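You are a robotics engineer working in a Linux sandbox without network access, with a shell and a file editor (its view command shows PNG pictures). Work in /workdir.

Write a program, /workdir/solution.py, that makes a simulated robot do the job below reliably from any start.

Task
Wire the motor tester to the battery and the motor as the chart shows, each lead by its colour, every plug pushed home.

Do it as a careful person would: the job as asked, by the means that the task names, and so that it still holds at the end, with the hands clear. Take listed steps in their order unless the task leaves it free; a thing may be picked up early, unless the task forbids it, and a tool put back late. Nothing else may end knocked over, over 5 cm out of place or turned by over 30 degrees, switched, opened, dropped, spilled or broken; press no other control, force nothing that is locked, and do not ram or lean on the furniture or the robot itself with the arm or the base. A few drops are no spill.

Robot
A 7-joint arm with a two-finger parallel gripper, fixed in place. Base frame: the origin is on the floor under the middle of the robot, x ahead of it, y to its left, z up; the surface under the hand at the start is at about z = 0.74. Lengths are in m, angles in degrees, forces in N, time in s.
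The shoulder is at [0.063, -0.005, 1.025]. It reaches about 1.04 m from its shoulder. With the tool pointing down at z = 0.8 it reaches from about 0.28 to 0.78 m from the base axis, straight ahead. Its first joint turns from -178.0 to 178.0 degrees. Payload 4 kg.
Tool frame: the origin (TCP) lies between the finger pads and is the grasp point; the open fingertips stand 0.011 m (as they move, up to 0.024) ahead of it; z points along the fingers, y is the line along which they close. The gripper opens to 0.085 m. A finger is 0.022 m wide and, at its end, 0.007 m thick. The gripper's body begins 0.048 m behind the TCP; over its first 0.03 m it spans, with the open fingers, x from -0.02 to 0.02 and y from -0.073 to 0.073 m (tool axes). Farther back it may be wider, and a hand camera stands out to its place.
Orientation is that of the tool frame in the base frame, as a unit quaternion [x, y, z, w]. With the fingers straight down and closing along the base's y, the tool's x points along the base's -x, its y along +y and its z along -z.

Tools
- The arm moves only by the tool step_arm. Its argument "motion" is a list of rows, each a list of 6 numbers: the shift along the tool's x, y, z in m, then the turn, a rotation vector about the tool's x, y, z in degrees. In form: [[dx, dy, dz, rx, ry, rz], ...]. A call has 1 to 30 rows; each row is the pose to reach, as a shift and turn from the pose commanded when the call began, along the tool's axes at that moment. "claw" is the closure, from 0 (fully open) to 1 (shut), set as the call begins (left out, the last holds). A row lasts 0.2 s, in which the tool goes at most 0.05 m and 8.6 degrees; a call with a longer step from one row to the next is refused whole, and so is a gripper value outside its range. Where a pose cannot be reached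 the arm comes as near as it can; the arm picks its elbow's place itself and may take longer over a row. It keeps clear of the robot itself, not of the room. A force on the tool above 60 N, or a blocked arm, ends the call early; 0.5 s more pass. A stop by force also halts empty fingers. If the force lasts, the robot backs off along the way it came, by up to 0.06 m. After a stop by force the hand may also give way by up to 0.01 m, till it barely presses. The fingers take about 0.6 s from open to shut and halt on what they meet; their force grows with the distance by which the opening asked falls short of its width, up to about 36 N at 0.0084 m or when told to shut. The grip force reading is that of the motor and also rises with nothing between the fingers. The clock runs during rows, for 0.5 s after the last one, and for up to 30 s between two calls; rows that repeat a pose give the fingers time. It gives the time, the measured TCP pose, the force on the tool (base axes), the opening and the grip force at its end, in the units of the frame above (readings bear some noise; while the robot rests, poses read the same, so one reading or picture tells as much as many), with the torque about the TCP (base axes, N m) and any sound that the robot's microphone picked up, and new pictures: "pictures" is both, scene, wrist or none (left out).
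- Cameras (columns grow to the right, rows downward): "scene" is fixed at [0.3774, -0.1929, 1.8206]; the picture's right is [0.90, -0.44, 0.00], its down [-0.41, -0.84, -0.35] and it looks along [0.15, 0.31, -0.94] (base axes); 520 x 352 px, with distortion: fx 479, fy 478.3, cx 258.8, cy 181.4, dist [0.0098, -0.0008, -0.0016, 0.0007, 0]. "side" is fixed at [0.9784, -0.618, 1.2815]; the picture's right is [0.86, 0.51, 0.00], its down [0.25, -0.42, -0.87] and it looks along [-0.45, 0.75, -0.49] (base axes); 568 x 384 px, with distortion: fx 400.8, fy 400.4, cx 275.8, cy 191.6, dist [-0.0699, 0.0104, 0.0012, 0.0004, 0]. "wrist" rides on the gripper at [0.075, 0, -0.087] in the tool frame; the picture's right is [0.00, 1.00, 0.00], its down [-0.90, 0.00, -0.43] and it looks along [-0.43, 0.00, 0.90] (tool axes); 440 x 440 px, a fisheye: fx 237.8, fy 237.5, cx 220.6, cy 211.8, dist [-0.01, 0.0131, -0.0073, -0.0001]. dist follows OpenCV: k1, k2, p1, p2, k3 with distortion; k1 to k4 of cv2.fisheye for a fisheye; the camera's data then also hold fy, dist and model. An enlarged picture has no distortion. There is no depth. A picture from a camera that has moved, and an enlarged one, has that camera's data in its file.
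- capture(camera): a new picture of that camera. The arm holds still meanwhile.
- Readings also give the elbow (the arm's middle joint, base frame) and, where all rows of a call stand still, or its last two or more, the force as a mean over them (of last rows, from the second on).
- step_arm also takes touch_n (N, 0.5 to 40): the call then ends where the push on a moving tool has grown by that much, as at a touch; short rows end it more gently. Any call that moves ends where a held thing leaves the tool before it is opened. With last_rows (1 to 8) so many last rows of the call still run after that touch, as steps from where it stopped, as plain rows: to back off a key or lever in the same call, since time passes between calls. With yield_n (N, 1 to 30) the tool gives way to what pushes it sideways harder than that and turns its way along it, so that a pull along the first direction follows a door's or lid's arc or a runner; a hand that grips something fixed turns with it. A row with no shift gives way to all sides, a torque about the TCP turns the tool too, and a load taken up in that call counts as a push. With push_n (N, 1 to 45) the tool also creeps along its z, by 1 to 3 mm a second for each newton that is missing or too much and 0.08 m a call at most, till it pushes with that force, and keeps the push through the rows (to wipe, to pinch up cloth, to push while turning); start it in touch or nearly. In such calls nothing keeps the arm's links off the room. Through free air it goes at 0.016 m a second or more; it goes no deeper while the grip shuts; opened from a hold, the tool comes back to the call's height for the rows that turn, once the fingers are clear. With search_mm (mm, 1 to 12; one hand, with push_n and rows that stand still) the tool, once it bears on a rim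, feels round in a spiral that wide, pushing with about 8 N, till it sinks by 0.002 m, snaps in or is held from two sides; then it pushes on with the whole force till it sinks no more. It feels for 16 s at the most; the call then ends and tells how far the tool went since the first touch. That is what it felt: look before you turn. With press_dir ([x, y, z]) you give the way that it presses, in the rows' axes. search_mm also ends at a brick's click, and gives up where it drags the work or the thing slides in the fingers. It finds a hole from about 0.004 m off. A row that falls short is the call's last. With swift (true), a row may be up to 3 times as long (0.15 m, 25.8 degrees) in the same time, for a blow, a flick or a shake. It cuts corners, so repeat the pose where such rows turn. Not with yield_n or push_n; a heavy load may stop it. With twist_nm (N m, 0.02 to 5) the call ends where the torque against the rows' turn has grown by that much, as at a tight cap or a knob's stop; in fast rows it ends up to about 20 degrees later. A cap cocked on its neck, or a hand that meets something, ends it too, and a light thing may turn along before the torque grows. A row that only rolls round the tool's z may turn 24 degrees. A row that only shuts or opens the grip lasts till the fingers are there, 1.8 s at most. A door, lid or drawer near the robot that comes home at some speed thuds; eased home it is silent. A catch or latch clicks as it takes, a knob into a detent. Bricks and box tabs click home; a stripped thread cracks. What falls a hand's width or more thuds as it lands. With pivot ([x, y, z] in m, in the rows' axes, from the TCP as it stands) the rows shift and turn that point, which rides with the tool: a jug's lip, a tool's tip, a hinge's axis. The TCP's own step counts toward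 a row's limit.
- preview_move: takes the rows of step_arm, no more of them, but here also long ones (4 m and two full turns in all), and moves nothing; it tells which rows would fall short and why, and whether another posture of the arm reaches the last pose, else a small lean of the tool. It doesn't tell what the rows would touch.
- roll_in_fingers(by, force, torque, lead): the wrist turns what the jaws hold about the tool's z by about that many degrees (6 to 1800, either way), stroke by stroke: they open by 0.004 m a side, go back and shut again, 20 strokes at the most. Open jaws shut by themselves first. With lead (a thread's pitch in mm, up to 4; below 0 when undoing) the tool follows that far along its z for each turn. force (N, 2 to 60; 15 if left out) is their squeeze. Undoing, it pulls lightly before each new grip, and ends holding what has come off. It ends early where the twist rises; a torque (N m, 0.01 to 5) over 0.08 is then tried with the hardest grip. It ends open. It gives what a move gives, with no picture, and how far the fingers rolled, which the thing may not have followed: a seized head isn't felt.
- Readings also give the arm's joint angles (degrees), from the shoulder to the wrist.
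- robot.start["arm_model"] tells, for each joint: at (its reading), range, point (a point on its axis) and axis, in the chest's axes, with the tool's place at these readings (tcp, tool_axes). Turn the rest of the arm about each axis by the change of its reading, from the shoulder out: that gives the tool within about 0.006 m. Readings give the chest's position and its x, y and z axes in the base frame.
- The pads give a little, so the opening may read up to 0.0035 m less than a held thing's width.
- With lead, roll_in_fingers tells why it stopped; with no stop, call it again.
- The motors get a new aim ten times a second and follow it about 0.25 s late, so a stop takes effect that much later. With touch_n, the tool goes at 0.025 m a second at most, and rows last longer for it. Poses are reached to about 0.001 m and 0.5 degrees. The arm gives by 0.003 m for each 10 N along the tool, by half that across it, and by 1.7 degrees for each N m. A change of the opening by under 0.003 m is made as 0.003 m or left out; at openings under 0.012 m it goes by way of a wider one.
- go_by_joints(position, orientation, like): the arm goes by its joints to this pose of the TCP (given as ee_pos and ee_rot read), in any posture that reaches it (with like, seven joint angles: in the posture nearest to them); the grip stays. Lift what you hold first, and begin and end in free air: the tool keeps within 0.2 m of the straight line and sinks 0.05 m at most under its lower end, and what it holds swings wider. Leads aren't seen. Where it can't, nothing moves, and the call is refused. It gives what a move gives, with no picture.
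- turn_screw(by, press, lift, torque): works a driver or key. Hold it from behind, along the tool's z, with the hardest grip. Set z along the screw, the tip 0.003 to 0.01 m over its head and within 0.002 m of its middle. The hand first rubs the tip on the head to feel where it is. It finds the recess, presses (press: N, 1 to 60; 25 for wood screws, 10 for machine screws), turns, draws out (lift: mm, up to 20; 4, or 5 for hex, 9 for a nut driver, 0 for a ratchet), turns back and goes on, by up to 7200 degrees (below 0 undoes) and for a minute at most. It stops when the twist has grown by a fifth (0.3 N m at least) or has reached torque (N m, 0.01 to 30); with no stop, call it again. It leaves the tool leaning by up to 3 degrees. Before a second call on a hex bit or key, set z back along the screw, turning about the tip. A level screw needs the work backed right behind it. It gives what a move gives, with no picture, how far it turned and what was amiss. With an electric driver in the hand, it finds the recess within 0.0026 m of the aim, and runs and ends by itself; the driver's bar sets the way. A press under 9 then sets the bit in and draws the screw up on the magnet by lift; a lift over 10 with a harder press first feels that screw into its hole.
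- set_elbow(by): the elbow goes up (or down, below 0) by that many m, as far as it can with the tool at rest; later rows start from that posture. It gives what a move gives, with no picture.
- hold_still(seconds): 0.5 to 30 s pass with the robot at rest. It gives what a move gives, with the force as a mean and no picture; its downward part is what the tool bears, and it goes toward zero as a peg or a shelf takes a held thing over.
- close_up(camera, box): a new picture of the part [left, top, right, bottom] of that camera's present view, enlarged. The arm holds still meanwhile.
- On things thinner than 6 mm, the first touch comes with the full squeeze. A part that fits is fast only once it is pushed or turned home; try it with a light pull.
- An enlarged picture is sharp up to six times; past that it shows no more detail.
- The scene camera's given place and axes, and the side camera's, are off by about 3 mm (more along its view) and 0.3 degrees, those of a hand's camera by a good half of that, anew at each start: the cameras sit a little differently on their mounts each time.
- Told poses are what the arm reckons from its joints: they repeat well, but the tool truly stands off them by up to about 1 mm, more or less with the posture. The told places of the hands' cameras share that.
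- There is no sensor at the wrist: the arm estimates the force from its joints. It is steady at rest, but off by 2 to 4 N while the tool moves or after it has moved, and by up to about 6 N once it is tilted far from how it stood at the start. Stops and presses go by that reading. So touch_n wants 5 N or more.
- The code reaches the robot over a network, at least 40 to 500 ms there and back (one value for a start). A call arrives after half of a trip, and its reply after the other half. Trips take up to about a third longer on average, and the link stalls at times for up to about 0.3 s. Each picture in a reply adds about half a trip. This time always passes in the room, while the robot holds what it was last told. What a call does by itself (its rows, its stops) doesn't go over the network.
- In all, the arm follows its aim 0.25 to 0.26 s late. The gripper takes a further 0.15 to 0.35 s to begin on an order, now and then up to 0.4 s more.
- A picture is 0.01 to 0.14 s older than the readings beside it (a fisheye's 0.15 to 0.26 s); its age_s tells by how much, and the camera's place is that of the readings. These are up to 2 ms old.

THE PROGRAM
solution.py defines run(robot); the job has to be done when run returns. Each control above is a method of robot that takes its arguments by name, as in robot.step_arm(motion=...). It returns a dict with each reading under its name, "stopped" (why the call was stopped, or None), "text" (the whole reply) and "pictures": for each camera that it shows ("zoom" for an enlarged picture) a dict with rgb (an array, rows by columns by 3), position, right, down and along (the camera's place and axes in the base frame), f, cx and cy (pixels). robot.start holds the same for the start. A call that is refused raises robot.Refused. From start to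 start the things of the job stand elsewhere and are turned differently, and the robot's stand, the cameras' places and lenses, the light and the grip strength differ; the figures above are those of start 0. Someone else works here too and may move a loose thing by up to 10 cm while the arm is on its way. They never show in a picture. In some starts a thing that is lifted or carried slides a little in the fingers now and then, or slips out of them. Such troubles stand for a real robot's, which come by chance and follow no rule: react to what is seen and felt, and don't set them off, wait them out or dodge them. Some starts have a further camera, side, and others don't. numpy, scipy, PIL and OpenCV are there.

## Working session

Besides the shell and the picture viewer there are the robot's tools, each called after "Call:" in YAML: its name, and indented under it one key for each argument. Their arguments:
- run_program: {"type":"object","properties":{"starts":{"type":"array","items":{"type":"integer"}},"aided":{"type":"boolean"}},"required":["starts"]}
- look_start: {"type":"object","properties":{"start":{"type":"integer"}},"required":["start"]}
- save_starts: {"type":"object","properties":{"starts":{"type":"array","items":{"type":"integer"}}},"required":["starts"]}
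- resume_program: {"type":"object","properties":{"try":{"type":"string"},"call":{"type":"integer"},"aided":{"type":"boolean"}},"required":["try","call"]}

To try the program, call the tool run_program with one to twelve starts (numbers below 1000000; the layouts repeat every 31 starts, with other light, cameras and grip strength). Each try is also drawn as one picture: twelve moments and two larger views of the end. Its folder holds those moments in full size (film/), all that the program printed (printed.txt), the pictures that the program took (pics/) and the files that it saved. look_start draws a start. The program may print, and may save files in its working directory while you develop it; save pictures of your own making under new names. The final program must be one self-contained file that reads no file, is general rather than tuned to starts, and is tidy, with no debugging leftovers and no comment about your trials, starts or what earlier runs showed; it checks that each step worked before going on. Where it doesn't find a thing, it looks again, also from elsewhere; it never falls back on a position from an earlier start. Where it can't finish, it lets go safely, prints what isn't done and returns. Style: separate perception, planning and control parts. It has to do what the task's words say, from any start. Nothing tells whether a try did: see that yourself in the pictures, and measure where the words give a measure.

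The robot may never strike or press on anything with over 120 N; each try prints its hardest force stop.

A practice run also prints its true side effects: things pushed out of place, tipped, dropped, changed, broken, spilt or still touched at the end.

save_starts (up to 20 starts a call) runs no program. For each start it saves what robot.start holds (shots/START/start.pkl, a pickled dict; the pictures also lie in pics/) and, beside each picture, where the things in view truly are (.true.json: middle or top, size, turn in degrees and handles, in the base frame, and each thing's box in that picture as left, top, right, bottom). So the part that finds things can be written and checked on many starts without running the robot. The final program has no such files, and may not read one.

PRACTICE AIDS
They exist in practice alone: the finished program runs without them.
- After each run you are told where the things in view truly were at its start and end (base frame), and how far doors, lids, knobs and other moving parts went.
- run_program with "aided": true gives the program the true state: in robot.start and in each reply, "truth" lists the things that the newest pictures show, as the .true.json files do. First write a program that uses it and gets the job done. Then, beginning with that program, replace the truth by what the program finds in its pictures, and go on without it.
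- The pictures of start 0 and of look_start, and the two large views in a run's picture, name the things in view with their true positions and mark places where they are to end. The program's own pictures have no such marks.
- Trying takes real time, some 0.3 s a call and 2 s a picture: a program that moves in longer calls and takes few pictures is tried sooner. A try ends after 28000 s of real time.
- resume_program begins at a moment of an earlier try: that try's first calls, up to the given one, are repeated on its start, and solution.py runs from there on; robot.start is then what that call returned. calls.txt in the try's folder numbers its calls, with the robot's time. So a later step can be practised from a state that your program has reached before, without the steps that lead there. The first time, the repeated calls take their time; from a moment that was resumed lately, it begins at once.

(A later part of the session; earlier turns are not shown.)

View /workdir/tmp/a.png

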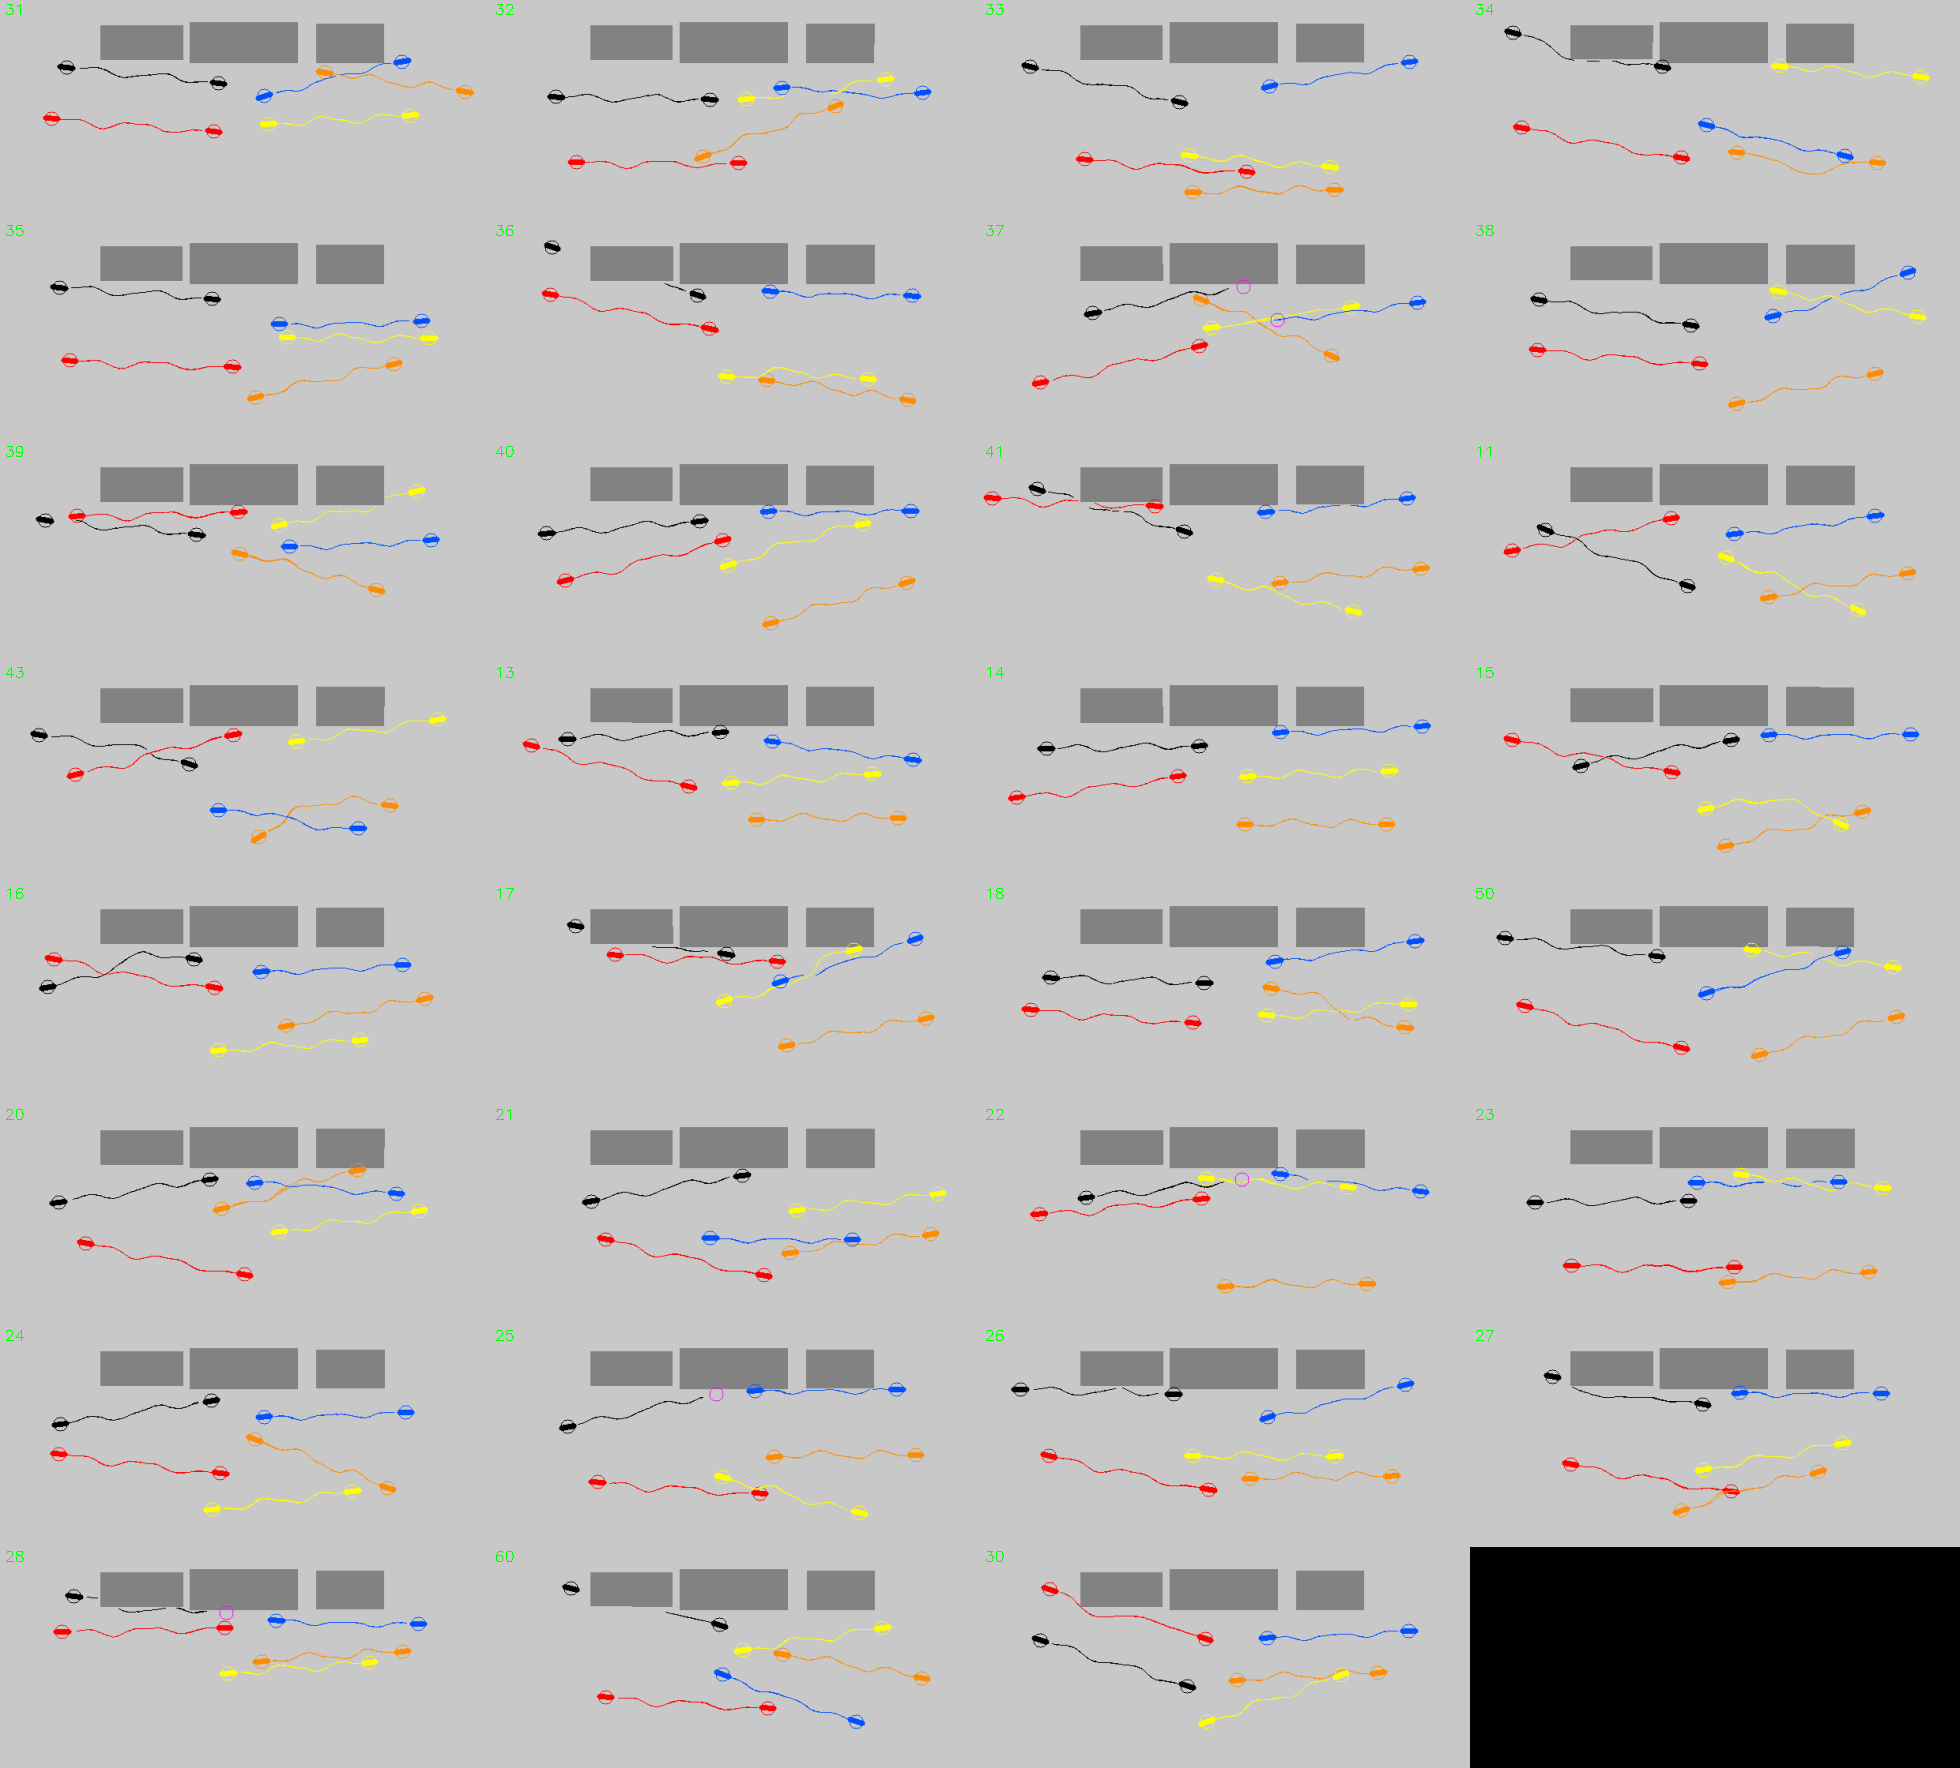

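```bash
cd /workdir && ls -la . src dev tmp | head -150 && wc -l src/*.py
```

```text
.:
total 108
drwxr-xr-x   9 agent agent  4096 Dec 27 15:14 .
drwxr-xr-x  22 root  root   4096 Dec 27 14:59 ..
drwxr-xr-x   2 agent agent  4096 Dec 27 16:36 dev
drwxr-xr-x   2 agent agent  4096 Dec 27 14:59 pics
drwxr-xr-x  66 agent agent  4096 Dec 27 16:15 runs
drwxr-xr-x 153 agent agent  4096 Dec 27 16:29 shots
-rw-r--r--   1 agent agent 66157 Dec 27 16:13 solution.py
drwxr-xr-x   2 agent agent  4096 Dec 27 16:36 src
drwxr-xr-x   3 agent agent  4096 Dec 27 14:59 start0
drwxr-xr-x   4 agent agent  4096 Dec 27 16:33 tmp

dev:
total 116
drwxr-xr-x 2 agent agent  4096 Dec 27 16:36 .
drwxr-xr-x 9 agent agent  4096 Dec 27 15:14 ..
-rw-r--r-- 1 agent agent 13795 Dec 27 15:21 base.py
-rw-r--r-- 1 agent agent  1554 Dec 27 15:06 cam.py
-rw-r--r-- 1 agent agent   821 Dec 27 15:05 e1.py
-rw-r--r-- 1 agent agent  1676 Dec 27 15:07 e2.py
-rw-r--r-- 1 agent agent  1502 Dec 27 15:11 e3.py
-rw-r--r-- 1 agent agent  2507 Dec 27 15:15 e4.py
-rw-r--r-- 1 agent agent   467 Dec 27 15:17 e5.py
-rw-r--r-- 1 agent agent  5795 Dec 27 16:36 harness.py
-rw-r--r-- 1 agent agent  3254 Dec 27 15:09 lib0.py
-rwxr-xr-x 1 agent agent   198 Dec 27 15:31 mk.sh
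-rw-r--r-- 1 agent agent  1723 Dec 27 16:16 off.py
-rw-r--r-- 1 agent agent   975 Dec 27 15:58 sum.py
-rw-r--r-- 1 agent agent  2609 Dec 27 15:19 survey.py
-rw-r--r-- 1 agent agent  2172 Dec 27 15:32 survey2.py
-rw-r--r-- 1 agent agent   937 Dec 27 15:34 t_ba.py
-rw-r--r-- 1 agent agent  1393 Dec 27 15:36 t_ba2.py
-rw-r--r-- 1 agent agent  1025 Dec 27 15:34 t_col.py
-rw-r--r-- 1 agent agent   784 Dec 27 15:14 t_kin.py
-rw-r--r-- 1 agent agent  1670 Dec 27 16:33 t_leads.py
-rw-r--r-- 1 agent agent  1203 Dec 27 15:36 t_pl.py
-rw-r--r-- 1 agent agent  1925 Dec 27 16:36 t_plan.py
-rw-r--r-- 1 agent agent  1141 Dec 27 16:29 t_plugs.py
-rw-r--r-- 1 agent agent   263 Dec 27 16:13 x_survey.py

src:
total 100
drwxr-xr-x 2 agent agent  4096 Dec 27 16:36 .
drwxr-xr-x 9 agent agent  4096 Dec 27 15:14 ..
-rw-r--r-- 1 agent agent  3714 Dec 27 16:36 00_head.py
-rw-r--r-- 1 agent agent  3322 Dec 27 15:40 10_kin.py
-rw-r--r-- 1 agent agent  1655 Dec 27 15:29 11_hand.py
-rw-r--r-- 1 agent agent  2888 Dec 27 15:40 20_view.py
-rw-r--r-- 1 agent agent  4837 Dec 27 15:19 21_rings.py
-rw-r--r-- 1 agent agent  2000 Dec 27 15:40 22_bench.py
-rw-r--r-- 1 agent agent 13274 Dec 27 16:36 23_plugs.py
-rw-r--r-- 1 agent agent  1207 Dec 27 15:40 24_chart.py
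-rw-r--r-- 1 agent agent  3268 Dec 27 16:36 30_plan.py
-rw-r--r-- 1 agent agent 17434 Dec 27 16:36 31_transfer.py
-rw-r--r-- 1 agent agent  3477 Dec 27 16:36 40_control.py
-rw-r--r-- 1 agent agent 15514 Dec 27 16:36 50_job.py

tmp:
total 10936
drwxr-xr-x 4 agent agent    4096 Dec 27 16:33 .
drwxr-xr-x 9 agent agent    4096 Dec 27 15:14 ..
-rw-r--r-- 1 agent agent  321866 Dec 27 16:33 a.png
-rw-r--r-- 1 agent agent 2337223 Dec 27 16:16 b.png
-rw-r--r-- 1 agent agent      87 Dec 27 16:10 lay.py
-rw-r--r-- 1 agent agent     560 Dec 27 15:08 lg.py
-rw-r--r-- 1 agent agent 3288134 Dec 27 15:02 sc0.png
-rw-r--r-- 1 agent agent 3318470 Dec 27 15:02 sc12.png
-rw-r--r-- 1 agent agent 1858566 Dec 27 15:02 sc24.png
-rw-r--r-- 1 agent agent     257 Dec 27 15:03 sh.py
-rw-r--r-- 1 agent agent     588 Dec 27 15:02 sheet.py
drwxr-xr-x 2 agent agent    4096 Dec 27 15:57 src_v1
drwxr-xr-x 2 agent agent    4096 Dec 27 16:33 src_v2
-rw-r--r-- 1 agent agent    1008 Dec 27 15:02 stat.py
-rw-r--r-- 1 agent agent     585 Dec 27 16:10 v1.py
-rw-r--r-- 1 agent agent     195 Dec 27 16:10 v2.py
-rw-r--r-- 1 agent agent     241 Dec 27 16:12 v3.py
-rw-r--r-- 1 agent agent     345 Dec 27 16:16 v4.py
-rw-r--r-- 1 agent agent     409 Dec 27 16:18 v5.py
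-rw-r--r-- 1 agent agent     851 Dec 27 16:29 v6.py
-rw-r--r-- 1 agent agent    1028 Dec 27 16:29 v7.py
  121 src/00_head.py
   62 src/10_kin.py
   37 src/11_hand.py
   60 src/20_view.py
  100 src/21_rings.py
   36 src/22_bench.py
  277 src/23_plugs.py
   21 src/24_chart.py
   77 src/30_plan.py
  341 src/31_transfer.py
   70 src/40_control.py
  301 src/50_job.py
 1503 total
```

```bash
cd /workdir && cat src/00_head.py src/10_kin.py src/11_hand.py src/20_view.py
```

```text
"""Wire the motor tester to the battery and to the motor, as the chart shows.

Parts: geometry and models, perception, planning, control, and the job itself.
Lengths are in metres and angles in degrees.
"""
import functools
import itertools
import math
from collections import Counter
from typing import Callable, NamedTuple

import cv2
import numpy as np
from scipy.optimize import least_squares
from scipy.sparse.csgraph import shortest_path
from scipy.spatial.transform import Rotation

MM = 0.001
UP = np.array([0.0, 0.0, 1.0])
TABLE = 0.74
COLOURS = ("red", "orange", "yellow", "blue", "black")

# A plug, measured along its axis from the front of its body.
PLUG_RADIUS = 5.7 * MM
PIN_LENGTH = 16 * MM
BODY_LENGTH = 27.5 * MM
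SLEEVE_END = -36.5 * MM
CABLE_RADIUS = 2 * MM
LEAD_LENGTH = 0.275  # the least, from a plug's sleeve to the middle of the other plug

# The finger pads, in the tool frame, when nearly shut.
PAD_END = 23.5 * MM
PAD_HALF_WIDTH = 11 * MM
FULL_OPENING = 85 * MM

# The devices in their own frames (mm): x to the right, y to the back, z up from the table.
# "blocks" are boxes (x0, x1, y0, y1, height) that hold the device.
DEVICES = {
    "tester": dict(sockets=[(-82, 0, 34), (-47, 0, 34), (0, 0, 34), (35, 0, 34), (70, 0, 34)], inward=(0, 1, 0),
                   blocks=[(-104, 92, 0, 81, 62), (-119, 108, -2, 83, 5)]),
    "motor": dict(sockets=[(-35, 0, 34), (0, 0, 34), (35, 0, 34)], inward=(0, 1, 0),
                  blocks=[(-56, 56, 0, 31, 62), (-50, 42, 30, 77, 94), (-71, 71, -2, 79, 5)]),
    "battery": dict(sockets=[(-57, 0, 30), (57, 0, 30)], inward=(0, 0, -1),
                    blocks=[(-70, 70, -29, 21, 30), (-86, 86, -39, 32, 5)]),
}
RING_RADIUS = 7.5 * MM


class Trouble(Exception):
    """A step did not work."""


# ======================================================================================
# Geometry and models
# ======================================================================================

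class Pose(NamedTuple):
    p: np.ndarray
    R: np.ndarray

    def apply(self, points):
        return self.p + np.asarray(points) @ self.R.T

    def local(self, points):
        return (np.asarray(points) - self.p) @ self.R

    def shifted(self, by):
        return Pose(self.p + by, self.R)

    def then(self, other):
        return Pose(self.apply(other.p), self.R @ other.R)

    def inverse(self):
        return Pose(-self.p @ self.R, self.R.T)


def unit(v):
    return np.asarray(v, float) / np.linalg.norm(v, axis=-1, keepdims=True)


def level(heading):
    return np.array([math.cos(math.radians(heading)), math.sin(math.radians(heading)), 0.0])


def heading_of(v):
    return math.degrees(math.atan2(v[1], v[0]))


def wrap(angle):
    return (angle + 180) % 360 - 180


def excess(value, limit):
    return np.maximum(value - limit, 0)


def on_table(x, y, heading, z):
    return Pose(np.array([x, y, z]), np.column_stack([level(heading), level(heading + 90), UP]))


def hand_axes(heading, tilt, lean=0.0):
    """Tool axes: camera side to the heading, fingertips tilted that way, then leaned sideways."""
    return Rotation.from_euler("ZXY", [heading, 180 + lean, tilt], degrees=True).as_matrix()


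def turn_between(a, b):
    return Rotation.from_matrix(a.T @ b).as_rotvec(degrees=True)


def straight(a, b, step=0.03, turn=7.0):
    """Poses after a, up to b."""
    w = turn_between(a.R, b.R)
    n = max(1, math.ceil(np.linalg.norm(b.p - a.p) / step), math.ceil(np.linalg.norm(w) / turn))
    return [Pose(a.p + (b.p - a.p) * k / n, a.R @ Rotation.from_rotvec(w * k / n, degrees=True).as_matrix())
            for k in range(1, n + 1)]


def grid(*axes):
    return np.array(list(itertools.product(*axes)), float)


class Kinematics:
    """Forward and inverse kinematics of the arm, for batches of postures (degrees)."""

    def __init__(self, start):
        model = start["arm_model"]
        chest = np.array(start["chest position"])
        axes = np.array(start["chest axes"]).T
        self.zero = np.array(model["at"])
        self.low, self.high = np.array(model["range"]).T
        self.points = chest + np.array(model["point"]) @ axes.T
        self.axes = np.array([unit(axes @ a) for a in model["axis"]])
        self.tcp = chest + axes @ model["tcp"]
        self.tool = axes @ np.array(model["tool_axes"]).T
        self.skew = np.array([np.cross(np.eye(3), a) for a in self.axes])

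    def forward(self, q):
        """Tool position, tool axes, joint points and joint axes."""
        angle = np.radians(q - self.zero)[:, :, None, None]
        turns = np.eye(3) + np.sin(angle) * self.skew + (1 - np.cos(angle)) * (self.skew @ self.skew)
        R, t = np.tile(np.eye(3), (len(q), 1, 1)), np.zeros((len(q), 3))
        points, axes = np.zeros((2, len(q), 7, 3))
        for j in range(7):
            points[:, j], axes[:, j] = R @ self.points[j] + t, R @ self.axes[j]
            R = R @ turns[:, j]
            t = points[:, j] - R @ self.points[j]
        return R @ self.tcp + t, R @ self.tool, points, axes

    def solve(self, q, p, R, rounds):
        """Least-motion steps to the pose; gives the postures and whether they reach it."""
        for k in range(rounds + 1):
            at, tool, points, axes = self.forward(q)
            error = np.hstack([p - at, 0.3 * Rotation.from_matrix(R @ tool.transpose(0, 2, 1)).as_rotvec()])
            if k == rounds:
                return q, np.linalg.norm(error, axis=1) < 0.002
            J = np.concatenate([np.cross(axes, at[:, None] - points), 0.3 * axes], axis=2)
            J *= np.clip(self.margin(q) / 20, 0.15, 1)[:, :, None]
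            gram = J.transpose(0, 2, 1) @ J + 1e-4 * np.eye(6)
            step = np.degrees(J @ np.linalg.solve(gram, error[:, :, None]))[:, :, 0]
            step *= np.clip(self.margin(q) / 20, 0.15, 1)
            step /= np.maximum(1, np.abs(step).max(axis=1, keepdims=True) / 25)
            q = np.clip(q + step, self.low, self.high)

    def drift(self, q, offsets):
        """What takes the hand from where the readings put it to where it is, if they are off by the offsets."""
        p, R, _, _ = self.forward(np.array([q + offsets, q]))
        return Pose(p[0], R[0]).then(Pose(p[1], R[1]).inverse())

    def margin(self, q):
        return np.minimum(q - self.low, self.high - q)

    def postures(self, p, R):
        """Postures that reach the pose, with the elbow and the wrist set in different ways."""
        azimuth = math.degrees(math.atan2(p[1], p[0] - self.points[0, 0]))
        seeds = np.array([[azimuth + 0.6 * swing, 40, swing, 90, roll, bend, spin]
                          for swing in (0, -35, 35, -70, 70)
                          for roll, bend in ((-0.7 * swing, 60), (math.copysign(180, swing) - 0.7 * swing, -60))
                          for spin in (-120, 0, 120)], float)
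        q, reached = self.solve(np.clip(seeds, self.low + 10, self.high - 10), p, R, 25)
        q = q[reached]
        return q[[k for k in range(len(q)) if not (np.abs(q[:k] - q[k]).max(axis=1) < 15).any()]]


class Block(NamedTuple):
    """A box between two corners that are given in the frame of its pose."""
    pose: Pose
    low: np.ndarray
    high: np.ndarray

    def distance(self, points):
        local = self.pose.local(points)
        gaps = np.maximum(self.low - local, local - self.high)
        return np.linalg.norm(np.maximum(gaps, 0), axis=-1) + np.minimum(gaps.max(axis=-1), 0)

    def corners(self):
        return self.pose.apply(grid(*zip(self.low, self.high)))


def block(pose, x0, x1, y0, y1, z0, z1):
    """A block with its bounds in mm."""
    return Block(pose, np.array([x0, y0, z0]) * MM, np.array([x1, y1, z1]) * MM)


def clearance(points, blocks):
    return min((b.distance(points).min() for b in blocks), default=math.inf)


@functools.cache
def hand_points(opening):
    """Points on the outside of the fingers, the gripper's body and the cameras, in the tool frame."""
    half, points = opening / MM / 2, []
    for z in (23.5, 19.5, 13, 7, 1, -5, -10, -15, -20, -28, -36, -46, -58, -70, -82):
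        wide = np.interp(z, (-46, -36, -5, 1), (20, 14, 14, 11))
        outer = np.interp(z, (-82, -70, -20, -5, 19.5, 23.5), (45, 66, half + 33, half + 15, half + 14, half + 7))
        points.append(grid((-wide, 0, wide), (-outer, -half, half, outer), (z,)))
    points.append([[*(47 * level(angle)[:2]), z] for angle in range(0, 360, 30) for z in range(-95, -200, -25)])
    points.append(grid((-57, -33), (-15, 0, 15), (-75, -98, -122)))
    points.append(grid((60, 79, 98), (-20, 0, 20), (-78, -100, -122)))
    points.append(grid((35, 58, 82), (-47, -24, 0, 24, 47), (-128, -152, -175)))
    return np.vstack(points) * MM
# ======================================================================================
# Perception
# ======================================================================================

class View:
    """A picture with its camera; the camera's frame has x to the right, y down, z ahead."""

    def __init__(self, picture, joints=None):
        self.joints = joints
        axes = np.column_stack([picture[key] for key in ("right", "down", "along")])
        self.rgb = np.asarray(picture["rgb"])
        self.pose = Pose(np.array(picture["position"], float), Rotation.from_matrix(axes).as_matrix())
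        self.focal = np.array([picture["f"], picture.get("fy", picture["f"])], float)
        self.centre = np.array([picture["cx"], picture["cy"]], float)
        self.fisheye = picture["dist"] if picture.get("model") == "fisheye" else None

    def pixels(self, local):
        """Pixels of points that are given in the camera's frame."""
        xy, z = local[..., :2], local[..., 2:]
        if self.fisheye is None:
            return self.centre + self.focal * xy / np.maximum(z, 1e-6)
        r = np.maximum(np.linalg.norm(xy, axis=-1, keepdims=True), 1e-9)
        angle = np.arctan2(r, z)
        return self.centre + self.focal * xy / r * angle * np.polyval([*self.fisheye[::-1], 1], angle ** 2)

    def project(self, points):
        return self.pixels(self.pose.local(points))

    def inside(self, pixels, border=1):
        return ((pixels >= border) & (pixels < np.array(self.rgb.shape[1::-1]) - 1 - border)).all(axis=-1)

    def on_plane(self, pixels, z):
        """Where the rays of an undistorted picture meet the level z."""
        xy = (np.asarray(pixels, float) - self.centre) / self.focal
        rays = np.concatenate([xy, np.ones_like(xy[..., :1])], axis=-1) @ self.pose.R.T
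        return self.pose.p + rays * (z - self.pose.p[2]) / np.minimum(rays[..., 2:], -1e-6)

    def covered(self, blocks):
        """The mask of the pixels that the blocks hide."""
        mask = np.zeros(self.rgb.shape[:2], np.uint8)
        for corners in (b.corners() for b in blocks):
            if self.pose.local(corners)[:, 2].min() > 0.02:
                cv2.fillConvexPoly(mask, cv2.convexHull(self.project(corners).round().astype(np.int32)), 1)
        return mask > 0


def sample(image, pixels):
    """Bilinear samples at pixels of any shape."""
    flat = np.asarray(pixels, np.float32).reshape(-1, 2)
    padded = np.zeros((-(-len(flat) // 1024) * 1024, 2), np.float32)
    padded[:len(flat)] = flat
    values = cv2.remap(image, padded.reshape(-1, 1024, 2), None, cv2.INTER_LINEAR, borderMode=cv2.BORDER_REPLICATE)
    return values.reshape(-1, *image.shape[2:])[:len(flat)].reshape(*np.shape(pixels)[:-1], *image.shape[2:])


def disc(radius):
    size = 2 * max(1, round(radius)) + 1
    return cv2.getStructuringElement(cv2.MORPH_ELLIPSE, (size, size))
```

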